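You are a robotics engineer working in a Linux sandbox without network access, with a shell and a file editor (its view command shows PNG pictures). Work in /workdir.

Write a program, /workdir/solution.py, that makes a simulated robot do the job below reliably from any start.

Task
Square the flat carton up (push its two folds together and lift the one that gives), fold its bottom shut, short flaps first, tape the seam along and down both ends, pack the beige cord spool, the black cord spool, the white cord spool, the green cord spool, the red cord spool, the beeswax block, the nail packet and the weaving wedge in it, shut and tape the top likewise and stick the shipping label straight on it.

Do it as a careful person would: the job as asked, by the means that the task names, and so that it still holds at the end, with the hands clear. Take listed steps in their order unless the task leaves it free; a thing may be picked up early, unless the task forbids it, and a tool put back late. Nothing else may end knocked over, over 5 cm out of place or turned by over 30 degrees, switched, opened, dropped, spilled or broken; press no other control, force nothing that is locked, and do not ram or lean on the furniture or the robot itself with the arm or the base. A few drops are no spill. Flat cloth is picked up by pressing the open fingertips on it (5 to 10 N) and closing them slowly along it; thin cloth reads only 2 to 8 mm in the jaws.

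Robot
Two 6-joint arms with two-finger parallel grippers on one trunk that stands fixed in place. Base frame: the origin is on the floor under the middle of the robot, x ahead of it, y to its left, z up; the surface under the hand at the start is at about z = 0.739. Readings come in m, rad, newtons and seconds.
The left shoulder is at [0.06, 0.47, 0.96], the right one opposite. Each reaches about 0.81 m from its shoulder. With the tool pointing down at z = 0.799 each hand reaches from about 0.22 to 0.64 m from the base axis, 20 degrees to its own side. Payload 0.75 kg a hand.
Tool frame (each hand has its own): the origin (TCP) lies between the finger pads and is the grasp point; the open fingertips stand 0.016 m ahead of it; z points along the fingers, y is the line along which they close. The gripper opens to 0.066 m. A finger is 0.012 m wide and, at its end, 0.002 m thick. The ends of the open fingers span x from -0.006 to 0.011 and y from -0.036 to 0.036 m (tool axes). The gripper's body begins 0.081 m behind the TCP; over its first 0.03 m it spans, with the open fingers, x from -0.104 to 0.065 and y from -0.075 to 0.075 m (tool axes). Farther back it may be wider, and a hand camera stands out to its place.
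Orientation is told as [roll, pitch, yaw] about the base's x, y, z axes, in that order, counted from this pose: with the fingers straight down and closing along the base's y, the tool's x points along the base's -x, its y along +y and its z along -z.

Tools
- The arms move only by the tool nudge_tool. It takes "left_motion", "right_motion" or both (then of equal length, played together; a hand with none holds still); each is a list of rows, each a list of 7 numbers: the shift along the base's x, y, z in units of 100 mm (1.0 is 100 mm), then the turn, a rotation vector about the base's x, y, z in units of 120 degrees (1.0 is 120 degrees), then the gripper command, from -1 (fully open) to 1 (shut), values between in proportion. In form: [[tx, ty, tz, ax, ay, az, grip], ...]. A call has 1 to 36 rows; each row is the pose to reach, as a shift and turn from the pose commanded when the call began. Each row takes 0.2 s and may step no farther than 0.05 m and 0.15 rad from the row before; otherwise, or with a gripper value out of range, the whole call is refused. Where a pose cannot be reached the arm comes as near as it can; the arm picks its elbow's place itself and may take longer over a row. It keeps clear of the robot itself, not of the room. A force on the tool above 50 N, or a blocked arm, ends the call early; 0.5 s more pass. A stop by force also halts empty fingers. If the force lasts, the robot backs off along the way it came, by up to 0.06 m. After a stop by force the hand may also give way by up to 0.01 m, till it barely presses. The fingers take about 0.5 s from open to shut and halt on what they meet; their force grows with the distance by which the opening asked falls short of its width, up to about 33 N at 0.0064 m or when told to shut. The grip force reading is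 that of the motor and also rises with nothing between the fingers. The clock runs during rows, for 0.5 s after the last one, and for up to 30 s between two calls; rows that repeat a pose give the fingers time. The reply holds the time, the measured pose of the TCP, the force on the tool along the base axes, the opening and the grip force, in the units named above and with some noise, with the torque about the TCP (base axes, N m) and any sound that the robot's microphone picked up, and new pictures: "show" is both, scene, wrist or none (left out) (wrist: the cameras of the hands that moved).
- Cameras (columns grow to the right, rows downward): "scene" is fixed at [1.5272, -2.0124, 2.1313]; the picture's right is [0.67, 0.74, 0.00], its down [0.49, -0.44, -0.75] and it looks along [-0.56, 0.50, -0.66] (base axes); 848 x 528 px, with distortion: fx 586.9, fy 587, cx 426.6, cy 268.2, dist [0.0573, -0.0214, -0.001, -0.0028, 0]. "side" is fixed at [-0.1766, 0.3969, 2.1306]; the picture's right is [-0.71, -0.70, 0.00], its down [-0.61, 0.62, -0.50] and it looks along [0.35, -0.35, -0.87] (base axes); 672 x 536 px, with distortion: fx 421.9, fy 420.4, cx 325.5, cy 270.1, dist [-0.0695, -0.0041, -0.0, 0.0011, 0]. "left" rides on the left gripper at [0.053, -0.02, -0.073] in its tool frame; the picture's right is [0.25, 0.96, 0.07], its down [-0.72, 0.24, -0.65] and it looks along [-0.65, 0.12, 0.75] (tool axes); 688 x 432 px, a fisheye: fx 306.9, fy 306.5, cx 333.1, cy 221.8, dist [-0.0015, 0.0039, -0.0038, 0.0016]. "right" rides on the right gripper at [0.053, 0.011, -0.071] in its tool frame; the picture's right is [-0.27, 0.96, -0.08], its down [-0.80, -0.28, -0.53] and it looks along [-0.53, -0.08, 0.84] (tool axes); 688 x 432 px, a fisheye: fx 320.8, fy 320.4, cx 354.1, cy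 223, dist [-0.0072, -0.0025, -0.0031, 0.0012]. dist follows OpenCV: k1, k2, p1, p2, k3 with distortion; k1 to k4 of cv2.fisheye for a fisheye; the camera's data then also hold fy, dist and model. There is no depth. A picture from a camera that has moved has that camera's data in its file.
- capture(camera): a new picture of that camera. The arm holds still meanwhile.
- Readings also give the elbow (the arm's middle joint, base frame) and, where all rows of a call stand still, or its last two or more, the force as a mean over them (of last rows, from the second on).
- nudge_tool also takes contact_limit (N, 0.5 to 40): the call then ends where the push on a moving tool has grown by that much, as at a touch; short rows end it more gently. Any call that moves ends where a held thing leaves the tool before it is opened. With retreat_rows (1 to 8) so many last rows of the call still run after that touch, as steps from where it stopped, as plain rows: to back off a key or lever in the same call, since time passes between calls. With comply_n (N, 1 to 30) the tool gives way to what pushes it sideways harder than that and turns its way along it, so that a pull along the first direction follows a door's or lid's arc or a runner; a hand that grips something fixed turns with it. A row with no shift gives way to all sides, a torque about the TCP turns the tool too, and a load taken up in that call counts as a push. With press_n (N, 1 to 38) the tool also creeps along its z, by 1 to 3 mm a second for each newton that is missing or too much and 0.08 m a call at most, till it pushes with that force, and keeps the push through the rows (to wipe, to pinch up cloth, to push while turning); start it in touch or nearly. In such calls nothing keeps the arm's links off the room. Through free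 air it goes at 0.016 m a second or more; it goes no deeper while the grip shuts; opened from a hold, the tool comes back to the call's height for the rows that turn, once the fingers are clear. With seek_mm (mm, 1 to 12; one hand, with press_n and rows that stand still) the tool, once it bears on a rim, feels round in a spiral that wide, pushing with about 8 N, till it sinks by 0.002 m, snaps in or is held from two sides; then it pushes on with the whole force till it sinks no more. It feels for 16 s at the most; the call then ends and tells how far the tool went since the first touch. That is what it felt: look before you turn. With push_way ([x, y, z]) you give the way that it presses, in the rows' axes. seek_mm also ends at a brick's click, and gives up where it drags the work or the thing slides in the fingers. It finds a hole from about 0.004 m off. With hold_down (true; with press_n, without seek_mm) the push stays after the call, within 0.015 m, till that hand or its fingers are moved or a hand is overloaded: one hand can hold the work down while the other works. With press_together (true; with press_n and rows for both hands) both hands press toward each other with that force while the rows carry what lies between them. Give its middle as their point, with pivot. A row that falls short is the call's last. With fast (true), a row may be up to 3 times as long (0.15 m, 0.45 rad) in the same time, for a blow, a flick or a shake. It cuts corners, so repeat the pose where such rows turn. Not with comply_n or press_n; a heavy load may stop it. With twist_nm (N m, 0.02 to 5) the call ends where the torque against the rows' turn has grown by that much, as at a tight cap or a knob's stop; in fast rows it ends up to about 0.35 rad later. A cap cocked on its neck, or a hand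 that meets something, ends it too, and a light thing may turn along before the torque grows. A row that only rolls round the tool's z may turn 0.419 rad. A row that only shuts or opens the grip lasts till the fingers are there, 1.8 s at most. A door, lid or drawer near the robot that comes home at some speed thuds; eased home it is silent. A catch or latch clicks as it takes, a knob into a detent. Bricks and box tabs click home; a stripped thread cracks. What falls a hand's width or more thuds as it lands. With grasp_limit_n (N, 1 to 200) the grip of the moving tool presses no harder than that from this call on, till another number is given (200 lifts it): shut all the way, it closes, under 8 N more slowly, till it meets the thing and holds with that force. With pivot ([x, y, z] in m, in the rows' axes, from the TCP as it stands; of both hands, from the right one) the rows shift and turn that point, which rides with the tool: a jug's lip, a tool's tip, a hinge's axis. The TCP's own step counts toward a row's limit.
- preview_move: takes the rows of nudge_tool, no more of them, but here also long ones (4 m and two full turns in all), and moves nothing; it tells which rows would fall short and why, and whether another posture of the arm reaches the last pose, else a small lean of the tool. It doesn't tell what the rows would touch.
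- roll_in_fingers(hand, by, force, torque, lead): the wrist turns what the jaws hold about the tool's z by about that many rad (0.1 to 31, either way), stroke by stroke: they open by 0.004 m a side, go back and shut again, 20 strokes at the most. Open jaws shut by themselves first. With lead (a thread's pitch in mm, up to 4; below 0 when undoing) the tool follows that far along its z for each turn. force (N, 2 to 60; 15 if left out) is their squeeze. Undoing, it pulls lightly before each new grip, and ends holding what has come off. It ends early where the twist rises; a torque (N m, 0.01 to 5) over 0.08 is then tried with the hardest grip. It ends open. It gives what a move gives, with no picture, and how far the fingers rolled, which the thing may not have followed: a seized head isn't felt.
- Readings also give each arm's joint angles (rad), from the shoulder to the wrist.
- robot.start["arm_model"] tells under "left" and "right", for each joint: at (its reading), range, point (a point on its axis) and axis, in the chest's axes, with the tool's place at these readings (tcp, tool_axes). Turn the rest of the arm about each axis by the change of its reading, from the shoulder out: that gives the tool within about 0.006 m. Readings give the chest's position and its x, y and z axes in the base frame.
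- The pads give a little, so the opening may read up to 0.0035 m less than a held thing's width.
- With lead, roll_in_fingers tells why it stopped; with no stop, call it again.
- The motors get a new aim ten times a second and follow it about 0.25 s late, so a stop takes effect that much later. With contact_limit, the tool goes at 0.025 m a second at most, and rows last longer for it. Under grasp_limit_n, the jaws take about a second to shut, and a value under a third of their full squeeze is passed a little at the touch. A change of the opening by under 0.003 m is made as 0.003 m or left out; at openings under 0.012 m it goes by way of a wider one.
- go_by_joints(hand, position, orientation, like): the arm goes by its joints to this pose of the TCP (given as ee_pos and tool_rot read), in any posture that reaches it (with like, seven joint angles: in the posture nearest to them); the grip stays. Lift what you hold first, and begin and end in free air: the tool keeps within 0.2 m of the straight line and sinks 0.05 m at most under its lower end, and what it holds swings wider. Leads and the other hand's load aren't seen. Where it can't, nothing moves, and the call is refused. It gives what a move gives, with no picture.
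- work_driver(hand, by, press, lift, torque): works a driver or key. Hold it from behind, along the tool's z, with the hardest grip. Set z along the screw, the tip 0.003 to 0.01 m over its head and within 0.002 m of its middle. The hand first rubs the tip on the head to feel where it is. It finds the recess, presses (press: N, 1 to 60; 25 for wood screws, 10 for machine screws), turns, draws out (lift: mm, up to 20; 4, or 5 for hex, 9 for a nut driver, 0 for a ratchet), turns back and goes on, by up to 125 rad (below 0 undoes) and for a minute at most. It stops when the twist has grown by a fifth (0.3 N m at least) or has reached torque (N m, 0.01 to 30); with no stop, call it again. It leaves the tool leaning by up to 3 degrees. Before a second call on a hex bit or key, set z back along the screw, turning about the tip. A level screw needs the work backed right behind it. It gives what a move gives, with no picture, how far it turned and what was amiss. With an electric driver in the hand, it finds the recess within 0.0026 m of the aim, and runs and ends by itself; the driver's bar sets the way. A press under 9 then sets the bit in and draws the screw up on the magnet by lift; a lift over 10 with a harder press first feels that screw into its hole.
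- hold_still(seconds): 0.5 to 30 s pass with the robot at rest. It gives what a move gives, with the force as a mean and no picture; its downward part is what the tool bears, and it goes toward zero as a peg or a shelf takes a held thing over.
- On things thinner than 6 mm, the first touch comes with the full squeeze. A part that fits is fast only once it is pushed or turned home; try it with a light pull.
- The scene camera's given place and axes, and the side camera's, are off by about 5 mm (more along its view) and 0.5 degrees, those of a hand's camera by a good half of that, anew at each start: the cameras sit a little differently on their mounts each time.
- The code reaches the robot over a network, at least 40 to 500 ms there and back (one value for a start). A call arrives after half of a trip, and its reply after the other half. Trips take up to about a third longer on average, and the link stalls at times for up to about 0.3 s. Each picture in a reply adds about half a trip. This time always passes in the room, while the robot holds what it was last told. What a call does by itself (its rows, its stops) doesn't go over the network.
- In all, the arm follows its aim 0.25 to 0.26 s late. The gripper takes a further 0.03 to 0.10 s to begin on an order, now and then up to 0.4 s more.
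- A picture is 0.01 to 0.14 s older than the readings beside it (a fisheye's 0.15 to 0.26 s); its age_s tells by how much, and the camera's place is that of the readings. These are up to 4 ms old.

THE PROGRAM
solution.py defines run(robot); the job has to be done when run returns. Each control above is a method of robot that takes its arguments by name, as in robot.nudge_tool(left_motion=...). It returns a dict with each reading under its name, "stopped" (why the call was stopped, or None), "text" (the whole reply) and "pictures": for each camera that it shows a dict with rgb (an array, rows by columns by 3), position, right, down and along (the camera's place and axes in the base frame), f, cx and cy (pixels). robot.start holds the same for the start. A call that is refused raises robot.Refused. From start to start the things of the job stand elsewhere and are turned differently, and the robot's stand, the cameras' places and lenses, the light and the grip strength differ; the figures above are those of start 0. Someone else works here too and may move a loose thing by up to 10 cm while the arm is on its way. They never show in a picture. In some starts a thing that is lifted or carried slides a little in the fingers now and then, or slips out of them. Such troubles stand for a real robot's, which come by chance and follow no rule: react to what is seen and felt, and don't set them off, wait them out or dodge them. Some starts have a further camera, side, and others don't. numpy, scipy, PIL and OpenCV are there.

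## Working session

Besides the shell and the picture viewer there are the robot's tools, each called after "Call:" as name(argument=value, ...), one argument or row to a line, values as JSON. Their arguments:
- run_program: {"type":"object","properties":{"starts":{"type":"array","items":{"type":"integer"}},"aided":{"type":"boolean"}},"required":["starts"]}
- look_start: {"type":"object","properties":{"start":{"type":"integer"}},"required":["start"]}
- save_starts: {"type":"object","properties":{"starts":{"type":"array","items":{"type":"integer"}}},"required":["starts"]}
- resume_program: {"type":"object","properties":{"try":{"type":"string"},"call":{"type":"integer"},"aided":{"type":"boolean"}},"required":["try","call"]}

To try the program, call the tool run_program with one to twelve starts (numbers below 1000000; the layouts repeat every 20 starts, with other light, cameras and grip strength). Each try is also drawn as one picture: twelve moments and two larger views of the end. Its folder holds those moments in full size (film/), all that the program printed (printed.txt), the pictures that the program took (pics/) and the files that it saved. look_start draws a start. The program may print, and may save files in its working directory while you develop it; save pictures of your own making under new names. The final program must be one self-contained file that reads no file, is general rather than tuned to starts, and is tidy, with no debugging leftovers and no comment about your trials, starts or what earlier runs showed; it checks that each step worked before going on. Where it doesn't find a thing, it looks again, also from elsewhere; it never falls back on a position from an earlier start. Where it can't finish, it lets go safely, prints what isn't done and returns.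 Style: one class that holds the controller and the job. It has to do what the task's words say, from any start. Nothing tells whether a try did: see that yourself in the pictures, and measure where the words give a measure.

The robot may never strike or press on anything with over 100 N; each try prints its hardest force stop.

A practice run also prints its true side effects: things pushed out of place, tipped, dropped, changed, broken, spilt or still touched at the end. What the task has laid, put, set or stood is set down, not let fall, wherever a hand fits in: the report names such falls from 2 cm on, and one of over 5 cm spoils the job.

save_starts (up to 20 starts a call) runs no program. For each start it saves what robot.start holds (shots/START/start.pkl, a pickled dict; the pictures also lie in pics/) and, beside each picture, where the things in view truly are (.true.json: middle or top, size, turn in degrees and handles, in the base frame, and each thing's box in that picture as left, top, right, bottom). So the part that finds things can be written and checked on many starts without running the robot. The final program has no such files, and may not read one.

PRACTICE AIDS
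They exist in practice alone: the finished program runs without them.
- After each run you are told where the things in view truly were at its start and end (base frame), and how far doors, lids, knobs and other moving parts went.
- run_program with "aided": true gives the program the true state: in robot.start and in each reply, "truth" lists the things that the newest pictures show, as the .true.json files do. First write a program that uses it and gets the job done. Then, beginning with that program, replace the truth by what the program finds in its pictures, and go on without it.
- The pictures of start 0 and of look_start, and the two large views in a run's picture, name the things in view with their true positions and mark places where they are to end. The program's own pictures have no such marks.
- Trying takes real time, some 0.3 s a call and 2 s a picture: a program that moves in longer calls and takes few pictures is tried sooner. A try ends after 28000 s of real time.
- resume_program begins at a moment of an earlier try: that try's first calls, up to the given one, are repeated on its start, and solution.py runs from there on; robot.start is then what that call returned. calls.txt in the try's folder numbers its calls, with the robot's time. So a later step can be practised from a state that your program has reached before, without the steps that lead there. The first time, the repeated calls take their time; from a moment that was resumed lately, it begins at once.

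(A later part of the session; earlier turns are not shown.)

```bash
cd /workdir && cat dev/src/00_head.py dev/src/10_arm.py
```

```text
"""Square up a flat carton, tape its bottom, pack it, tape its top and label it."""
from collections import namedtuple
from contextlib import suppress
from functools import partial
from itertools import product

import cv2
import numpy as np
from scipy.interpolate import interp1d
from scipy.optimize import linear_sum_assignment
from scipy.spatial.transform import Rotation

X, Y, Z = np.eye(3)
DOWN = np.diag([-1.0, 1.0, -1.0])
HANDS = ("left", "right")
SIDE = {"left": 1, "right": -1}
ATTEMPTS = 4

# The arms: link lengths, the upper arm's crank, and the joints' stiffness, sag, friction lag and longest stride.
JOINTS = [0, 1, 3, 4, 5, 6]
UPPER_ARM, FOREARM, HAND, CRANK = 0.306, 0.3, 0.2, 0.1958
STIFFNESS = np.array([78, 230, 280, 56, 130, 30.0])
SAG = np.array([0, 0.0155, 0.0087, 0, 0, 0])
LAG = np.array([0.0026, 0.012, 0.008, 0.004, 0.0055, 0.003])
STRIDE = np.array([0.2, 0.2, 0.2, 0.09, 0.1, 0.2])
OPEN, REACH, MOST_GIVE = 0.066, 0.68, 0.058
TIP, PAD = np.array([0.003, 0, 0.015]), np.array([0.003, 0, 0.008])
FINGER = np.array([[x, y, z] for xs, ys, z in (((-0.002, 0.008), (0, 0.003), 0.015), ((-0.03, 0.026), (0.008, 0.04), -0.05),
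                                               ((-0.035, 0.026), (0.006, 0.05), -0.085)) for x in xs for y in ys])
BODY = np.array([*product((-0.035, 0.02), np.linspace(-0.075, 0.075, 7), (-0.081, -0.11)),
                 *((x, y, z) for x, z in ((0.04, -0.068), (0.066, -0.068), (-0.104, -0.096)) for y in (-0.035, 0, 0.03))])

# Joint angles, the same for either arm, from which the hand's camera looks at the things.
GRID, HUES = 0.002, np.array([[0.7, 0, -0.7], [0, 0.6, 0], [0.34, -0.68, 0.34]]).T
PARK = (0, -0.3, 1.9, 0, 1.3, 0)
CARTON_LOOKS = [(1.63, 0.85, 0.61, -0.66, 1.8, 1.69), (0.69, 0.86, 0.61, 0.43, 1.59, 1.48), (1.08, 0.81, 0.66, -0.33, 1.56, -1.35),
                (1.57, 0.82, 0.93, -0.97, 1.62, -1.33), (0.36, 0.25, 1.78, 0.76, 0.99, -1.6), (0.08, 0.01, 2.22, 1.13, 1.18, -0.35),
                (1.42, 0.04, 2.22, 1.7, -0.72, 1.99), (0.39, 0.11, 2.06, -1.91, -0.74, -1.19)]
TOOL_LOOKS = [(0.8, 0.6, 1.1, -0.8, 1.5, -1.4), (0.3, 0.3, 1.3, 0, 1.3, 0.3), (0.2, 0, 1.8, 0, 1.3, 0.2), (0.1, -0.2, 2, 0, 1.5, 0.1)]
GOODS_LOOKS = [(-0.7, -0.2, 2, 0.5, 1.2, -2.3), (0.6, 0.4, 1.2, -0.7, 1.4, -2.5), (0.3, -0.1, 1.8, 0, 1.45, 0.3),
               (0.3, -0.4, 2, 0.4, 1.4, 1.7), (-0.1, 0.2, 1.3, 0.6, 1.7, 1.3), (-0.1, -0.1, 1.6, 0.5, 1.3, 2.4)]
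BOX_LOOKS = [(0.8, -0.4, 1.8, 0.4, 1, 1.5), (0.2, 0, 1.6, 1.2, 1.3, 1.9)]
WALL_LOOK = (0, 0, 2.1, 1.3, 0.7, 2.5)
TOOL_AREA, GOODS_AREA = ((0.25, 0.78), (-0.6, -0.16)), ((0.24, 0.73), (0.15, 0.62))
FURNITURE = (("table", 0, 0), ("leaflet", 0.79, 0.12), ("stand", 0, 0))

# The carton: half its inner length and width, its board, and its flaps.
HALF_LONG, HALF_SHORT, BOARD, FLAP = 0.12, 0.085, 0.0037, 0.086
WALL, HINGE_STEP, LABEL_ACROSS = 0.101, 0.0045, -0.04

# Where the carton is worked on: the lying tube's right edge; then the standing carton's middle and the direction of its seam.
TUBE_PLACE = (0.39, -0.16)
FOLDING_PLACE, TURNING_PLACE, PACKING_PLACE = ((0.38, -0.02), 118), ((0.388, -0.015), 108), ((0.365, 0.055), 118)
TAPING_PLACES = {"bottom": ((0.39, 0), 145), "top": ((0.38, 0.038), 148)}

# The tape gun, from the point where it is held: x toward the roller, y the way it is drawn, z along the roller.
ROLLER, ROLLER_RADIUS = np.array([0.183, 0.0375, 0]), 0.012
TAPE_START, SEATING_TURN = (-0.166, 0.04, -25), -16
GUN_NOSE, GUN_LOAD = np.array([0.181, 0.048, 0.03]), (4.5, np.array([0.065, -0.01, 0]))

# A handle that twists in the jaws pries them apart: by how much, for how many degrees.
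PRYING = (0, 0.003, 0.008, 0.013), (0, 12, 25, 37)

# Where the goods go: along and across the seam, the good that bears this one, and the hand's lean between the flaps.
SLOTS = {"beige cord spool": (-0.08, -0.039, None, -36), "black cord spool": (-0.08, 0.039, None, -36),
         "white cord spool": (0.086, -0.039, None, 27), "green cord spool": (0.086, 0.039, None, 27),
         "red cord spool": (0.02, 0.04, None, 0), "beeswax block": (-0.035, 0.005, None, -18),
         "nail packet": (0.003, -0.04, None, -7), "weaving wedge": (0.002, -0.041, "nail packet", -7)}

# How the goods are taken: the jaws' opening, the pads' height over the table, and the squeeze.
Grasp = namedtuple("Grasp", "gap height squeeze")
GRASPS = {"spool": Grasp(OPEN, 0.026, 20), "block": Grasp(0.056, 0.014, 10), "packet": Grasp(OPEN, 0.016, 5), "wedge": Grasp(0.049, 0.011, 16)}

# A way point: the tool's point `at` comes to `point`, and pushes there with the force `push`.
Step = namedtuple("Step", "point R at gap push", defaults=(TIP, None, 0 * Z))
View = namedtuple("View", "hand q eye axes lens colour")
Thing = namedtuple("Thing", "kind foot azimuth match")

# How things look from above: size and colour, those of a patch in the middle, and the colour around (log ratios to the table's).
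Look = namedtuple("Look", "length width height colour patch patch_colour around", defaults=(0, (0, 0), 0, -0.22))
LOOKS = {"spool": Look(0.052, 0.052, 0.043, (0.34, 0.18, -0.12), (0.009, 0.009), (-0.7, -1.1, -1.6)),
         "block": Look(0.06, 0.036, 0.024, (0.3, 0.12, -0.65), (0.044, 0.017), (0.25, 0.24, 0.2)),
         "packet": Look(0.076, 0.045, 0.03, (0.3, 0.17, -0.05), (0.062, 0.032), (0.37, 0.37, 0.37)),
         "wedge": Look(0.091, 0.033, 0.018, (-0.45, -0.7, -0.9)),
         "handle": Look(0.126, 0.025, 0.04, (0.15, -0.8, -0.85)),
         "label": Look(0.114, 0.076, 0.075, (0.3, 0.3, 0.3), around=-0.5),
         "feeder": Look(0.12, 0.12, 0.075), "roll": Look(0.112, 0.112, 0.058),
         "flat": Look(0.273, 0.414, 0.014), "tube": Look(0.273, 0.29, 0.18), "carton": Look(0.25, 0.18, 0.3),
         "table": Look(2, 2, 0), "stand": Look(0.4, 1.4, 0.1), "leaflet": Look(0.2, 0.6, 0.35)}
ROUND = ("spool", "roll")

# The cords' colours, as log ratios to the wood of their spools.
CORDS = {"beige cord spool": (-0.68, -0.7, -0.62), "black cord spool": (-1.55, -1.38, -1.1), "white cord spool": (-0.38, -0.25, 0),
         "green cord spool": (-1.22, -0.9, -0.88), "red cord spool": (-0.84, -1.25, -1.05)}


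class Trouble(Exception):
    """A step of the job did not work."""


def unit(v):
    v = np.asarray(v, float)
    return v / np.linalg.norm(v, axis=-1, keepdims=True)


def norm(v):
    return np.linalg.norm(v, axis=-1)


def exp_rot(w):
    return cv2.Rodrigues(np.asarray(w, float))[0]


def log_rot(R):
    return Rotation.from_matrix(R).as_rotvec()


def rot(axis, degrees):
    return exp_rot(unit(axis) * np.radians(degrees))


def tool_axes(z, y):
    """Tool axes with the fingers along z, closing as nearly along y as they can."""
    z = unit(z)
    y = unit(y - z * np.dot(y, z))
    return np.stack([np.cross(y, z), y, z], 1)


def heading(azimuth):
    return rot(Z, azimuth) @ X


def pointing(azimuth, pitch, roll=0):
    """Tool axes with the fingers toward azimuth and pitch degrees down; with no roll the camera is underneath."""
    return rot(Z, azimuth) @ rot(Y, 90 + pitch) @ rot(Z, roll)


def fingertip(side, gap=OPEN):
    return TIP + side * (gap / 2 + 0.001) * Y


def hand_points(step):
    """Points all over the hand at a step."""
    finger = np.linspace(FINGER[:4], FINGER[4:8], 6).reshape(-1, 3) * [1, 0.7, 1] + step.gap / 2 * Y
    return step.point + (np.r_[finger, finger * [1, -1, 1], BODY] - step.at) @ step.R.T


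def distances(points, things):
    """How far each of the points is from the nearest of the things; below zero if it is inside one."""
    least = np.ones(points.shape[:-1])
    for thing in things:
        length, width, height = LOOKS[thing.kind][:3]
        local = np.abs((points - thing.foot) @ rot(Z, thing.azimuth))
        beside = norm(local[..., :2]) - length / 2 if thing.kind in ROUND else (local[..., :2] - [length / 2, width / 2]).max(-1)
        least = np.minimum(least, np.maximum(beside, local[..., 2] - height - 0.002))
    return least


def clearance(points, things):
    return distances(points, things).min()


def warmth(colour):
    return (colour[..., 0] - colour[..., 2]) / (colour[..., 0] + colour[..., 2] + 20)


def redness(colour):
    return (colour @ [1, -2, 1]) / (colour.sum(-1) + 30)


def whiteness(colour):
    return colour.min(-1) / 255


def sample(image, pixels):
    """The picture's values between its pixels; NaN outside of it."""
    found = cv2.remap(image, pixels.reshape(-1, pixels.shape[-2], 2).astype(np.float32), None, cv2.INTER_LINEAR,
                      borderValue=[np.nan] * 4)
    return found.reshape(pixels.shape[:-1] + image.shape[2:])


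def through_lens(lens, rays):
    """The fisheye's pixels for rays in the camera's axes."""
    radius = norm(rays[..., :2]) + 1e-9
    angle = np.arctan2(radius, rays[..., 2])
    scale = angle * np.polyval([*lens["dist"][::-1], 1], np.minimum(angle, 1.4) ** 2) / radius
    return rays[..., :2] * scale[..., None] * [lens["f"], lens["fy"]] + [lens["cx"], lens["cy"]]


def template(kind, azimuth):
    """A thing's look on the grid of the views from above, and how much each cell counts."""
    look = LOOKS[kind]
    cells = GRID * np.arange(-40, 41)
    local = np.abs(np.stack(np.meshgrid(cells, cells, indexing="ij"), -1) @ rot(Z, azimuth)[:2, :2])
    body, patch = (norm(local) - size[0] / 2 if kind in ROUND else (local - np.array(size) / 2).max(-1)
                   for size in (look[:2], look.patch))
    picture = np.where(patch[..., None] < 0, look.patch_colour, np.where(body[..., None] < 0, look.colour, look.around))
    return cv2.GaussianBlur(np.float32(picture @ HUES), (0, 0), 0.8), np.float32(body < 0.01)


def outlines(polygons, count=32):
    """Points round each of the polygons."""
    polygons = np.asarray(polygons, float)
    corner, share = np.divmod((np.arange(count) + 0.5) * polygons.shape[1] / count, 1)
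    corner = corner.astype(int)
    return polygons[:, corner - 1] * (1 - share[:, None]) + polygons[:, corner] * share[:, None]


def carton_faces(corner, upper, lower):
    """Both faces of the walls and flaps about the middle of the upper hinges, by the walls' angle and the flaps' angles."""
    across = HALF_SHORT * heading(corner)
    corners = [HALF_LONG * X - across, HALF_LONG * X + across, across - HALF_LONG * X, -across - HALF_LONG * X]
    faces = []
    for k, (a, b) in enumerate(zip(corners, corners[1:] + corners)):
        along, step = unit(b - a), HINGE_STEP * (k % 2 == 0)
        out = np.array([along[1], -along[0], 0])
        panels = [(a - step * Z, b - step * Z, (2 * step - WALL) * Z, out)]
        for hinge, up, angle in ((-step * Z, Z, upper[k]), ((step - WALL) * Z, -Z, lower[k])):
            cos, sin = np.cos(np.radians(angle)), np.sin(np.radians(angle))
            panels.append((a + hinge + 0.0033 * along, b + hinge - 0.0033 * along, FLAP * (cos * up - sin * out), cos * out + sin * up))
        faces += [np.array([p, q, q + way, p + way]) + depth * normal for p, q, way, normal in panels for depth in (0, BOARD)]
    return outlines(faces)


def gun_faces():
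    """The tape gun's red parts: the faces of its handle and the hub of its roll."""
    corners = np.array(list(product((-0.111, 0.015), (-0.0102, 0.0102), (-0.015, 0.015))))
    handle = corners[[[0, 1, 3, 2], [4, 5, 7, 6], [0, 1, 5, 4], [2, 3, 7, 6], [0, 2, 6, 4], [1, 3, 7, 5]]]
    hub = [[[0.075, -0.029, -0.024] + 0.0378 * heading(first + angle) for angle in range(0, 360, 5)] for first in (0, 3, 6, 9)]
    return np.r_[outlines(handle), outlines(hub)]


def kind_of(name):
    return name.split()[-1]


class Box(namedtuple("Box", "rim azimuth")):
    """The standing carton: the middle of its upper hinges, and the direction of its seam."""

    @property
    def s(self):
        return heading(self.azimuth)

    @property
    def n(self):
        return heading(self.azimuth - 90)

    def point(self, along=0.0, across=0.0, up=0.0):
        return self.rim + along * self.s + across * self.n + up * Z

    def on_flap(self, side, angle, radius, lift=0.004):
        """A point over the flap of the wall that faces `side`, with the flap folded in by `angle`."""
        hinge = self.rim + (HALF_LONG * side - HINGE_STEP * Z if abs(side @ self.s) > 0.5 else HALF_SHORT * side)
        return hinge + rot(np.cross(side, Z), angle) @ (radius * Z + lift * side)


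class CartonPacker:
    def __init__(self, robot):
        self.robot = robot
        self.reading = robot.start
        self.table, self.flat, self.box, self.flaps = 0.739, None, None, np.zeros(2)
        self.box_views, self.seen_at = [], None
        self.opening, self.failures = 2, 0
        self.tools, self.goods, self.held, self.packed = [], {}, None, []
        self.has_gun, self.gun, self.gun_home = False, np.zeros(6), None
        self.seated_gap, self.twist_way = OPEN, 0
        self.taping, self.taped, self.sounds = False, False, ""
        self.set_up_arms(robot.start)

    # ------------------------------------------------------------------ kinematics

    def set_up_arms(self, start):
        model = start["arm_model"]
        self.shoulder = {h: np.array(model[h]["point"][1]) + start["chest position"] for h in HANDS}
        self.range = {h: np.array(model[h]["range"])[JOINTS] for h in HANDS}
        self.offset = {h: np.zeros(6) for h in HANDS}
        self.mount = {h: np.zeros(6) for h in HANDS}
        self.aim = {h: self.joints(h) for h in HANDS}
        self.sent = dict(self.aim)
        self.trim = {h: np.zeros(6) for h in HANDS}
        self.lead = {h: np.zeros(6) for h in HANDS}
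        self.push = {h: 0 * Z for h in HANDS}
        self.at = {h: TIP for h in HANDS}
        self.gap = {h: OPEN for h in HANDS}
        self.load = {h: (0.0, 0 * Z) for h in HANDS}

    def joints(self, hand):
        return np.array(self.reading[hand + "_joint angles"])[JOINTS] + self.offset[hand]

    def chain(self, hand, q):
        """TCP, tool axes, and a point on and the direction of each joint's axis."""
        mirror = -SIDE[hand]
        waist = exp_rot(mirror * q[0] * Z)
        forearm = waist @ exp_rot((q[1] + q[2]) * Y) @ exp_rot(mirror * q[3] * Z)
        R = forearm @ exp_rot(q[4] * Y) @ exp_rot(mirror * q[5] * Z)
        shoulder = self.shoulder[hand]
        elbow = shoulder + UPPER_ARM * waist @ [np.sin(q[1] + CRANK), 0, np.cos(q[1] + CRANK)]
        wrist = elbow + FOREARM * forearm[:, 2]
        axes = [mirror * Z, waist[:, 1], waist[:, 1], mirror * forearm[:, 2], forearm[:, 1], mirror * R[:, 2]]
        return wrist + HAND * R[:, 2], R, np.array([shoulder, shoulder, elbow, wrist, wrist, wrist]), np.array(axes)

    def solve(self, hand, p, R, bend):
        """Joint angles for a pose with the wrist bent the given way, or None."""
        mirror = -SIDE[hand]
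        d = p - HAND * R[:, 2] - self.shoulder[hand]
        span = norm(d)
        if not 0.1 < span < UPPER_ARM + FOREARM - 0.005:
            return None
        turn = np.arctan2(d[1], d[0])
        slope = np.arccos(d[2] / span)
        upper = slope - np.arccos((UPPER_ARM ** 2 + span ** 2 - FOREARM ** 2) / (2 * UPPER_ARM * span))
        fore = slope + np.arccos((FOREARM ** 2 + span ** 2 - UPPER_ARM ** 2) / (2 * FOREARM * span))
        W = (exp_rot(turn * Z) @ exp_rot(fore * Y)).T @ R
        q = np.array([mirror * turn, upper - CRANK, fore - upper + CRANK,
                      mirror * np.arctan2(bend * W[1, 2], bend * W[0, 2]), bend * np.arccos(min(W[2, 2], 1)),
                      mirror * np.arctan2(bend * W[2, 1], -bend * W[2, 0])])
        low, high = self.range[hand].T + self.offset[hand]
        return q if np.all((low + 0.02 < q) & (q < high - 0.02)) else None

    def pose(self, hand):
        return self.chain(hand, self.joints(hand))[:2]

    def here(self, hand, shift=0 * Z, **changes):
        """The step that the hand was last sent to, shifted."""
        p, R = self.chain(hand, self.aim[hand])[:2]
        return Step(p + R @ self.at[hand] + shift, R, self.at[hand])._replace(**changes)

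    def about_waist(self, hand, step, degrees):
        """A step turned outward by the arm's first joint alone, which keeps its height exactly."""
        turn = rot(Z, SIDE[hand] * degrees)
        return step._replace(point=self.shoulder[hand] + turn @ (step.point - self.shoulder[hand]), R=turn @ step.R)

    def nearest(self, hand, p, R, q):
        """The joint angles for a pose that lie nearest to q."""
        found = [x for x in (self.solve(hand, p, R, bend) for bend in (1, -1)) if x is not None]
        if not found:
            raise Trouble(f"the {hand} arm cannot reach {np.round(p, 3)}")
        return min(found, key=lambda x: np.abs(x - q).max())

    def shifted(self, hand, q, at, point):
        """Joint angles with the wrist as in q that bring the tool's point `at` to `point`."""
        for _ in range(3):
            p, R, points, axes = self.chain(hand, q)
            rates = np.cross(axes[:3], p + R @ at - points[:3])
            q = q + np.pad(np.linalg.lstsq(rates.T, point - p - R @ at, rcond=0.06)[0], (0, 3))
        return q

    def line(self, hand, q, step):
        """Joint angles along the straight way from q to a step; past a straight wrist, its joints turn evenly."""
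        p, R = self.chain(hand, q)[:2]
        start, turn, way = p + R @ step.at, log_rot(step.R @ R.T), [q]
        for k in np.linspace(0, 1, self.rows_needed(hand, q, step, 0.1, 0.5) + 1)[1:]:
            turned = exp_rot(k * turn) @ R
            way.append(self.nearest(hand, start + k * (step.point - start) - turned @ step.at, turned, way[-1]))
        way, end = np.array(way), self.nearest(hand, step.point - step.R @ step.at, step.R, q)
        if np.abs(way[:, 4]).min() < 0.2 and np.abs(end - q)[3:].max() < 1.8:
            return np.array([self.shifted(hand, q + k * (end - q), step.at, start + k * (step.point - start)) for k in np.linspace(0, 1, 13)])
        if np.abs(np.diff(way, axis=0)).max() > 0.8:
            raise Trouble(f"the {hand} wrist cannot follow the way to {np.round(step.point, 3)}")
        return way

    def rows_needed(self, hand, q, step, speed, spin):
        p, R = self.chain(hand, q)[:2]
        return int(max(norm(step.point - p - R @ step.at) / (0.2 * speed), norm(step.point - step.R @ step.at - p) / 0.03,
                       norm(log_rot(step.R @ R.T)) / (0.2 * spin)) + 1)

    def strides(self, hand, line):
        """The rows that the joints need for a line; stretched out under a load, the shoulder lifts only slowly."""
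        lift = -np.diff(np.maximum(line[:, 1], 0.4)).min() * (len(line) - 1) if self.load[hand][0] else 0
        return max(*np.abs(np.diff(line, axis=0)).sum(0) / STRIDE, lift / 0.014) + 1

    def posture(self, hand, steps, bends=(1, -1)):
        """Joint angles for the first step from which the arm follows all the others with the least travel."""
        found = []
        for bend in bends:
            way = [self.aim[hand], self.solve(hand, steps[0].point - steps[0].R @ steps[0].at, steps[0].R, bend)]
            if way[1] is None:
                continue
            try:
                for step in steps[1:]:
                    way.extend(self.line(hand, way[-1], step))
            except Trouble:
                continue
            found.append((np.abs(np.diff(way[1:], axis=0)).sum() + 0.5 * np.abs(way[1] - way[0]).sum(), way[1]))
        if not found:
            raise Trouble(f"the {hand} arm has no posture for the way from {np.round(steps[0].point, 3)}")
        return min(found, key=lambda choice: choice[0])[1]

    # ------------------------------------------------------------------ motion

    def command(self, hand, q):
        """The pose to ask for, so that the soft joints come to q against friction, load and push."""
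        p, R, points, axes = self.chain(hand, q)
        weight, centre = self.load[hand]
        torque = np.cross(axes, p + R @ self.at[hand] - points) @ self.push[hand]
        torque /= max(1, norm(self.chain(hand, q + torque / STIFFNESS)[0] - p) / MOST_GIVE)
        torque += np.cross(axes, p + R @ centre - points)[:, 2] * weight
        self.lead[hand] = np.clip(self.lead[hand] + 3 * (q - self.aim[hand]), -LAG, LAG)
        self.aim[hand] = q
        self.sent[hand] = np.clip(q - self.offset[hand] + self.trim[hand] + self.lead[hand] - SAG + torque / STIFFNESS,
                                  *self.range[hand].T)
        return self.chain(hand, self.sent[hand])[:2]

    def play(self, ways, **options):
        """Play rows of (joint angles, gap, push, point of push) for one hand or both."""
        for first in range(0, max(map(len, ways.values())), 36):
            motions = {}
            for hand, way in ways.items():
                p0, R0 = self.chain(hand, self.sent[hand])[:2]
                rows = motions[hand + "_motion"] = []
                for q, self.gap[hand], self.push[hand], self.at[hand] in way[first:first + 36]:
                    p, R = self.command(hand, q)
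                    rows.append([*(p - p0) * 10, *log_rot(R @ R0.T) / np.radians(120), 1 - 2 * self.gap[hand] / OPEN])
            strides = np.concatenate([np.diff(rows, axis=0, prepend=0) for rows in motions.values()])
            fast = bool(norm(strides[:, :3]).max() > 0.49 or norm(strides[:, 3:6]).max() > 0.071)
            self.reading = self.robot.nudge_tool(**motions, **options, fast=fast)
            self.sounds += self.reading["text"].partition("heard:")[2].partition("\n")[0]
            if self.reading["stopped"] or "out of reach" in self.reading["text"]:
                for hand in ways:
                    self.aim[hand], self.trim[hand], self.push[hand] = self.joints(hand), np.zeros(6), 0 * Z
                    self.sent[hand] = self.aim[hand] - self.offset[hand]
                raise Trouble(self.reading["stopped"] or "a move fell short")

    def move(self, left=None, right=None, speed=0.05, spin=0.5, hold=0, **options):
        """Straight moves through steps; the hands reach steps of the same number together."""
        steps = {h: s if isinstance(s, list) else [s] for h, s in zip(HANDS, (left, right)) if s is not None}
        ways = {h: [(self.aim[h], self.gap[h], self.push[h], self.at[h])] for h in steps}
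        for k in range(max(map(len, steps.values()))):
            goals = {h: s[min(k, len(s) - 1)] for h, s in steps.items()}
            lines = {h: self.line(h, ways[h][-1][0], s) for h, s in goals.items()}
            rows = int(max(max(self.rows_needed(h, lines[h][0], s, speed, spin), norm(s.push - ways[h][-1][2]) / 3 + 1,
                               self.strides(h, lines[h])) for h, s in goals.items()))
            for hand, step in goals.items():
                _, gap, push, _ = ways[hand][-1]
                along = interp1d(np.linspace(0, 1, len(lines[hand])), lines[hand], axis=0)
                ways[hand] += [(along(k), gap if step.gap is None else step.gap, push + k * (step.push - push), step.at)
                               for k in np.linspace(0, 1, rows + 1)[1:]]
        self.play({h: way[1:] + way[-1:] * hold for h, way in ways.items()}, **options)

    def hop(self, hand, q):
        """A short move by the joints, if the arm agrees to it, after which the commanded pose is known exactly."""
        before, self.trim[hand], self.push[hand] = self.sent[hand], np.zeros(6), 0 * Z
        p, R = self.command(hand, q)
        try:
            self.reading = self.robot.go_by_joints(hand=hand, position=list(p), like=list(np.insert(self.sent[hand], 2, 0)),
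                                                   orientation=list(Rotation.from_matrix(R @ DOWN).as_euler("xyz")))
        except self.robot.Refused:
            self.sent[hand] = before; log('HOP REFUSED')

    def park(self, hand):
        if not np.allclose(self.aim[hand], PARK):
            self.swing(hand, np.array(PARK))
            self.hop(hand, self.aim[hand])

    def swing(self, hand, q):
        """Move all joints evenly to q, with the shoulder raised on the way as far as it takes to clear the things."""
        def way(lift, rows):
            return [start + k * (q - start) - lift * np.sin(np.pi * k) * np.eye(6)[1] for k in np.linspace(0, 1, rows + 1)]

        def room(lift):
            steps = [Step(*self.chain(hand, angles)[:2], 0 * Z, self.gap[hand]) for angles in way(lift, 16)]
            return sum(min(clearance(hand_points(step), self.obstacles()), 0.025) for step in steps) - 0.01 * lift

        start, self.trim[hand] = self.aim[hand], np.zeros(6)
        lift = max((0, 0.1, 0.2, 0.35, 0.5), key=room)
        poses = [self.chain(hand, angles) for angles in way(lift, 10)]
        paces = [max(norm(a[0] - b[0]) / 0.035, norm(log_rot(a[1] @ b[1].T)) / 0.11) for a, b in zip(poses, poses[1:])]
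        rows = int(max(10 * max(paces), *np.abs(q - start) / STRIDE) + 1)
        self.play({hand: [(angles, self.gap[hand], 0 * Z, self.at[hand]) for angles in way(lift, rows)[1:]]})

    def ready(self, hand, steps, bends=(1, -1)):
        """Swing through free air to the first of the steps."""
        self.at[hand] = steps[0].at
        if steps[0].gap is not None:
            self.gap[hand] = steps[0].gap
        self.swing(hand, self.posture(hand, steps, bends))

    def ready_both(self, pairs):
        for k, hand in enumerate(HANDS):
            self.ready(hand, [pair[k] for pair in pairs])

    def both(self, pairs, **options):
        self.move(left=[pair[0] for pair in pairs], right=[pair[1] for pair in pairs], **options)

    def level(self, hand):
        """Take out, by the shoulder, the error in height that friction has left."""
        for _ in range(12):
            error = self.miss(hand)[2]
            if abs(error) < 0.0008:
                return
            self.trim[hand] = self.trim[hand] + np.copysign(max(2 * abs(error), 0.003), error) * np.eye(6)[1]
            self.grip(hand, self.gap[hand], hold=1)

    def miss(self, hand):
        """How far the hand's working point is from where it was sent."""
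        p, R = self.pose(hand)
        return p + R @ self.at[hand] - self.here(hand).point

    def grip(self, hand, gap, hold=3, **options):
        self.play({hand: [(self.aim[hand], gap, self.push[hand], self.at[hand])] * hold}, **options)
        return self.reading[hand + "_finger_gap"]
```

```bash
cd /workdir && cat dev/src/20_vision.py dev/src/50_turn.py dev/src/80_job.py
```

```text
    # ------------------------------------------------------------------ seeing

    def view(self, hand, fingers=(1, -1)):
        """A picture of the hand's camera, with NaN where the fingers or the lens's rim hide the room."""
        self.reading = self.robot.hold_still(seconds=0.6)
        lens = dict(self.robot.capture(camera=hand)["pictures"][hand])
        q = self.joints(hand) - self.offset[hand]
        p, R = self.chain(hand, q)[:2]
        eye, axes = (lens["position"] - p) @ R, R.T @ np.array([lens["right"], lens["down"], lens["along"]]).T
        colour = cv2.GaussianBlur(np.float32(lens.pop("rgb")), (0, 0), 0.7)
        rows, columns = colour.shape[:2]
        shown = cv2.circle(np.zeros((rows, columns), np.uint8), (int(lens["cx"]), int(lens["cy"])), int(0.48 * columns), 1, -1)
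        for side in fingers:
            finger = (FINGER + self.reading[hand + "_finger_gap"] / 2 * Y) * [1, side, 1]
            edges = outlines(list(product(finger, finger)), 24).reshape(-1, 3)
            cv2.fillConvexPoly(shown, cv2.convexHull(np.int32(through_lens(lens, (np.r_[finger, edges] - eye) @ axes))), 0)
        colour[cv2.erode(shown, np.ones((13, 13))) == 0] = np.nan
        return View(hand, q, eye, axes, lens, colour)

    def look(self, hand, postures):
        """Views from some postures, which move aside and upward with each failure."""
        views, self.gap[hand] = [], OPEN
        for q in postures:
            self.swing(hand, q + np.array([0.06 * np.sin(2 * self.failures), -0.025 * self.failures, 0, 0, 0, 0]))
            views.append(self.view(hand))
        return views

    def camera(self, view):
        p, R = self.chain(view.hand, view.q + self.offset[view.hand])[:2]
        return p + R @ (view.eye + self.mount[view.hand][:3]), R @ exp_rot(self.mount[view.hand][3:]) @ view.axes

    def project(self, view, points):
        eye, axes = self.camera(view)
        return through_lens(view.lens, (points - eye) @ axes)

    def from_above(self, views, area, height):
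        """A grid on the table, and the colours against the table's that most of the views show at a height over it."""
        xs, ys = (np.arange(low - 0.08, high + 0.08, GRID) for low, high in area)
        points = np.stack(np.meshgrid(xs, ys, [self.table + height], indexing="ij"), -1)[:, :, 0]
        colours = np.ma.masked_invalid([np.log(sample(view.colour, self.project(view, points)) + 8) for view in views])
        for colour in colours:
            shown = colour[::3, ::3].compressed().reshape(-1, 3)
            coolest = shown[np.argsort(shown[:, 0] - shown[:, 2])[:len(shown) // 2]]
            colour -= np.median(coolest, 0) if len(coolest) else 0
        return points - height * Z, np.float32(np.ma.median(colours, 0).filled(0) @ HUES)

    def spot(self, views, kind, area, count=1, taken=()):
        """The places in an area, apart from those taken, that look most like a kind of thing."""
        grid, picture = self.from_above(views, area, LOOKS[kind].height)
        picture[distances(grid, taken) < 0.006] = np.full(3, LOOKS[kind].around) @ HUES
        feet, azimuths = grid[40:-40, 40:-40], [0] if kind in ROUND else range(-90, 90, 5)
        matches = np.nan_to_num([[cv2.matchTemplate(picture, look, way, mask=mask) for way in (cv2.TM_CCOEFF_NORMED, cv2.TM_CCORR_NORMED)]
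                                 for look, mask in (template(kind, azimuth) for azimuth in azimuths)], posinf=0, neginf=0).min(1)
        if kind in GRASPS:
            matches[:, norm((feet - self.shoulder["left"])[..., :2]) > REACH] = -1
        things = []
        for _ in range(count):
            matches[:, distances(feet, [*taken, *things]) < 0.012] = -1
            turn, row, column = np.unravel_index(matches.argmax(), matches.shape)
            things.append(Thing(kind, feet[row, column], azimuths[turn], matches[turn, row, column]))
        return things

    def edges(self, image, pixels, reach):
        """Which points of the outlines lie on their silhouette, its normals there, and how far out the picture falls off."""
        inside = np.zeros(image.shape, np.float32)
        for outline in np.int32(16 * pixels):
            cv2.fillPoly(inside, [outline], 1, shift=4)
        normals = unit((np.roll(pixels, 1, 1) - np.roll(pixels, -1, 1))[..., ::-1] * [1, -1] + 1e-9)
        facing = sample(inside, pixels - 2 * normals) - sample(inside, pixels + 2 * normals) + 0 * sample(image, pixels)
        used = np.abs(facing) > 0.8
        normals = normals[used] * np.sign(facing[used])[:, None]
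        if not used.any():
            return used, normals, np.zeros(0)
        steps = np.linspace(-reach, reach, 41)
        inner, outer = (sample(image, pixels[used][:, None] + normals[:, None] * (steps + side * max(1, reach / 15))[:, None])
                        for side in (-1, 1))
        fall = np.nan_to_num(inner - outer) * (1 - 0.3 * (steps / reach) ** 2)
        return used, normals, np.where(fall.max(1) > 0.04, steps[fall.argmax(1)], np.inf)

    def fit(self, views, feature, shape, guess, spread, reach):
        """The numbers with which shape's silhouette matches the views, and the share of the silhouette that matches."""
        guess, spread = np.array(guess, float), np.array(spread, float)
        images = [np.float32(feature(view.colour)) for view in views]
        x = np.zeros(len(guess))
        for window in np.r_[np.geomspace(reach, 4, int(3 * np.log(reach)) - 1), 4]:
            drawn = []
            for change in np.r_[1e-3 * np.eye(len(x)), [0 * x]]:
                points = shape(guess + spread * (x + change))
                drawn.append([self.project(view, points) for view in views])
            slopes, misses = [], []
            for image, pixels in zip(images, np.swapaxes(drawn, 0, 1)):
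                used, normals, miss = self.edges(image, pixels[-1], window)
                slopes.append(((pixels[:-1, used] - pixels[-1, used]) * normals).sum(-1).T / 1e-3)
                misses.append(miss)
            slopes, misses = np.concatenate(slopes), np.minimum(np.concatenate(misses), 1e6)
            step = 0 * x
            for scale in (1, 0.5, 0.3):
                weighted = slopes.T / (1 + ((misses - slopes @ step) / (scale * window)) ** 2) / (4 + 0.5 * window) ** 2
                step = np.linalg.solve(weighted @ slopes + np.eye(len(x)), weighted @ misses - x)
            x += step
        shape(guess + spread * x)
        return guess + spread * x, np.sum(np.abs(misses) < 3) / (len(misses) + 10)

    def lying_carton(self, x, y, z, yaw, opening):
        """The carton on its front wall, whose middle is at x and y, opened by an angle."""
        R = rot(Z, yaw) @ np.array([Y, Z, X]).T
        faces = carton_faces(180 - opening, [0] * 4, [0] * 4) + HALF_SHORT * heading(180 - opening) + [0, BOARD, WALL / 2]
        return faces @ R.T + [x, y, z]

    def calibrate(self, views):
        """Find the flat carton, and with it the table's height and what the joints and cameras are off by."""
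        def shape(x):
            for hand, errors in zip(HANDS, x[4:].reshape(2, 12)):
                self.offset[hand], self.mount[hand] = errors[:6], errors[6:]
            return self.lying_carton(*x[:4], 2)

        spread = np.r_[0.1, 0.1, 0.01, 20, np.tile(np.repeat([0.025, 0.06, 0.004, 0.005], 3), 2)]
        found, match = self.fit(views, warmth, shape, np.r_[0.44, 0.1, 0.739, 0, np.zeros(24)], spread, 80)
        self.table = found[2]
        return found[:4], match

    def find_tools(self, views):
        """The label and the gun's handle, with the feeder and the roll of tape that belong to them."""
        label, handle = (self.spot(views, kind, TOOL_AREA)[0] for kind in ("label", "handle"))
        return [label, handle, label._replace(kind="feeder", foot=label.foot + 0.026 * heading(label.azimuth)),
                handle._replace(kind="roll", foot=handle.foot + rot(Z, handle.azimuth) @ [0.127, 0.023, 0])]

    def cord_colour(self, views, spool):
        """The colour of a spool's cord against its wood, from the views that see it from the side."""
        cords, woods = [], []
        for view in sorted(views, key=lambda view: unit(self.camera(view)[0] - spool.foot)[2]):
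            toward = self.camera(view)[0] - spool.foot
            ring = np.array([rot(Z, angle) @ unit(toward * [1, 1, 0]) for angle in range(-40, 41, 10)])
            points = spool.foot + np.array([0.021 * ring + 0.013 * Z, 0.016 * ring + LOOKS["spool"].height * Z])
            cord, wood = np.log(sample(view.colour, self.project(view, points)) + 8)
            woods.extend(wood[np.isfinite(wood[:, 0])])
            if np.isfinite(cord).all() and (not cords or norm(toward[:2]) > 0.3 * toward[2]):
                cords.append(np.median(cord, 0))
        return np.median(cords, 0) - np.median(woods, 0) if cords and woods else np.full(3, -0.8)

    def find_goods(self, views):
        """The goods that are still on the table, by name."""
        goods, names = {}, [name for name in SLOTS if name not in self.packed]
        carton = (Thing("carton", np.r_[self.box.rim[:2], self.table], self.box.azimuth, 1) if self.box else
                  Thing("flat", self.flat[:3] - HALF_SHORT * heading(self.flat[3] + 90), self.flat[3], 1))
        cords = [name for name in names if name in CORDS]
        if cords:
            spools = self.spot(views, "spool", GOODS_AREA, len(cords), [carton])
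            misfit = [norm((self.cord_colour(views, spool) - [CORDS[name] for name in cords]) @ HUES * [1, 0.4, 2]) ** 2 for spool in spools]
            goods = {cords[k]: spool for spool, k in zip(spools, linear_sum_assignment(misfit)[1])}
        for name in names[len(cords):]:
            goods[name], = self.spot(views, kind_of(name), GOODS_AREA, 1, [carton, *goods.values()])
        return goods

    def survey(self):
        views = {}
        for hand in HANDS:
            self.hop(hand, self.aim[hand])
        self.park("left")
        for hand, further in (("right", TOOL_LOOKS), ("left", GOODS_LOOKS)):
            views[hand] = self.look(hand, CARTON_LOOKS), self.look(hand, further)
            self.park(hand)
        self.flat, match = self.calibrate(views["left"][0] + views["right"][0]); log('cal', self.flat, match)
        self.aim = {hand: self.joints(hand) for hand in HANDS}
        if match < 0.55:
            raise Trouble("the flat carton is not to be seen")
        self.tools = self.find_tools(views["right"][1])
        self.goods = self.find_goods(views["left"][1])

    def bottom_is_up(self):
        return self.box.rim[2] > self.table + WALL + FLAP / 2

    def standing_carton(self, x):
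        """The standing carton, by its place, its seam's direction, its walls' angle and its upper flaps' angles."""
        lower = 0 if self.bottom_is_up() else 90
        return carton_faces(x[3], x[4:], [lower] * 4) @ rot(Z, x[2]).T + [*x[:2], self.box.rim[2]]

    def find_box(self, hands=HANDS):
        """Find the standing carton, and how far its upper long flaps are folded."""
        views = [view for hand in hands for view in self.look(hand, BOX_LOOKS)]
        guess, spread = [*self.box.rim[:2], self.box.azimuth, 90], [0.05, 0.05, 15, 8] + [15] * 4
        found, match = max((self.fit(views, warmth, self.standing_carton, guess + 2 * flaps, spread, reach)
                            for flaps in ([0, 0], [75, 0], [86, 46], [90, 90]) for reach in (25, 70)), key=lambda choice: choice[1]); log('box', found.round(3).tolist(), round(match, 2)); self.dbg()
        if match < 0.4:
            raise Trouble("the carton is not to be seen")
        self.box, self.flaps = Box(np.array([*found[:2], self.box.rim[2]]), found[2]), found[5::2]
        self.box_views, self.seen_at = views, self.reading["time"]

    def obstacles(self):
        things = [Thing(kind, np.array([x, y, self.table]), 0, 1) for kind, x, y in FURNITURE] + self.tools + [*self.goods.values()]
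        if self.box:
            top = FLAP * np.cos(np.radians(self.flaps.min()))
            things.append(Thing("carton", self.box.point(up=top - LOOKS["carton"].height), self.box.azimuth, 1))
        elif self.opening > 25:
            things.append(Thing("tube", self.flat[:3] - HALF_SHORT * heading(self.opening)[0] * heading(self.flat[3] + 90), self.flat[3], 1))
        return things

    # ------------------------------------------------------------------ turning the carton

    def bring(self, place, azimuth):
        """Find the carton, and slide it to a place unless it stands there."""
        for _ in range(4):
            if self.seen_at != self.reading["time"]:
                self.find_box()
            if norm(self.box.rim[:2] - place) < 0.013 and abs(self.box.azimuth - azimuth) < 5:
                return
            self.shove_box(self.box, place, azimuth)
        raise Trouble("the carton does not slide to its place")

    def shove_box(self, box, place, azimuth):
        """Cage two opposite corners between the open fingers and slide the carton to a place."""
        def corner(hand, box, out=0.0, up=0.0):
            sign, toward = SIDE[hand], box.azimuth - 55
            point = box.point(sign * (HALF_LONG - 0.0233), sign * (HALF_SHORT - 0.0153), up - 0.028)
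            return Step(point + sign * out * heading(toward), pointing(toward + 90 + 90 * sign, 41 + 80 * up), gap=OPEN)

        goal = np.array([*place, box.rim[2]])
        boxes = [Box(box.rim + k * (goal - box.rim), box.azimuth + k * (azimuth - box.azimuth)) for k in np.linspace(0, 1, 7)]
        ways = {h: [corner(h, box, 0.065, 0.13), corner(h, box, 0.06)] + [corner(h, b) for b in boxes]
                + [corner(h, boxes[-1], 0.05), corner(h, boxes[-1], 0.05, 0.13)] for h in HANDS}
        for hand in HANDS:
            self.ready(hand, ways[hand])
        for part, speed in ((slice(1, 2), 0.15), (slice(2, -1), 0.05), (slice(-1, None), 0.15)):
            self.move(**{h: ways[h][part] for h in HANDS}, speed=speed)
        self.box = boxes[-1]

    def clamp(self, centre, azimuth, roll, force, out=0.0, right_roll=0):
        """Both end walls pressed: the left hand's two fingertips turn the carton about the right hand's shut tip."""
        s = heading(azimuth)
        reach = (HALF_LONG + BOARD + out) * s
        return (Step(centre + reach, pointing(azimuth + 180, 8, roll), gap=0.05, push=-force * s),
                Step(centre - reach, pointing(18 + 0.8 * azimuth, 8, right_roll), gap=0, push=force * s))

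    def squeeze(self, pairs):
        self.both(pairs, speed=0.025, hold=2); log('clamp', self.span())
        if self.span() < 2 * HALF_LONG - 0.004:
            raise Trouble("the carton is not between the hands")

    def turn_over(self):
        if not self.bottom_is_up():
            return
        self.bring(*TURNING_PLACE)
        box, (place, azimuth) = self.box, TURNING_PLACE
        low, high = box.point(up=-0.085), box.point(up=-0.005)
        goal = np.array([*place, self.table + 0.087])
        before = [self.clamp(high + 0.1 * Z, box.azimuth, 90, 0, 0.04), self.clamp(low, box.azimuth, 90, 0, 0.025)]
        press = [self.clamp(low, box.azimuth, 90, force) for force in (0, 7)]
        turn = [self.clamp(high, box.azimuth, roll, 7) for roll in (80, 40, 0, -40, -80)]
        turn += [self.clamp(goal + up * Z, azimuth, -90, 7) for up in (0.03, 0)]
        after = [self.clamp(goal + up * Z, azimuth, -90, 0, out) for up, out in ((0, 0), (0.01, 0.02), (0.2, 0.04))]
        self.ready_both(before + press + turn + after)
        self.both(before[1:], speed=0.12)
        self.squeeze(press)
        self.both(turn, spin=0.4)
        self.box, self.flaps = Box(np.array([*place, self.table + WALL + BOARD]), azimuth), np.zeros(2)
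        self.both(after, speed=0.08)
        self.bring(*PACKING_PLACE)


    # ------------------------------------------------------------------ the job

    def withdraw(self):
        """Put down what the hands hold and take them clear of the work."""
        for hand in HANDS:
            self.hop(hand, self.joints(hand))
        if self.held:
            self.put_back()
        if self.taping:
            self.lift_gun()
        if self.has_gun:
            self.return_gun()
        for hand in HANDS:
            self.grip(hand, max(self.gap[hand], min(OPEN, self.reading[hand + "_finger_gap"] + 0.012)))
            with suppress(Trouble):
                self.move(**{hand: self.here(hand, 0.05 * Z - 0.04 * self.here(hand).R[:, 2])})
            self.park(hand)
        self.goods = {}

    def attempt(self, step):
        for self.failures in range(ATTEMPTS):
            try:
                if self.failures:
                    self.withdraw()
                step()
                return True
            except (Trouble, self.robot.Refused) as trouble:
                self.note(trouble)
        with suppress(Trouble, self.robot.Refused):
            self.withdraw()
        return False

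    def steps(self):
        return [("find the things", self.survey), ("square the carton up", self.square_up), ("fold the bottom", self.fold),
                ("tape the bottom", partial(self.tape, "bottom")), ("turn the carton over", self.turn_over),
                *((f"pack the {name}", partial(self.pack, name)) for name in SLOTS),
                ("fold the top", self.fold), ("tape the top", partial(self.tape, "top")), ("stick the label on", self.label)]

    def work(self):
        steps = self.steps()
        while steps and self.attempt(steps[0][1]):
            del steps[0]
        if steps:
            print("Not done:", ", ".join(name for name, _ in steps))
```

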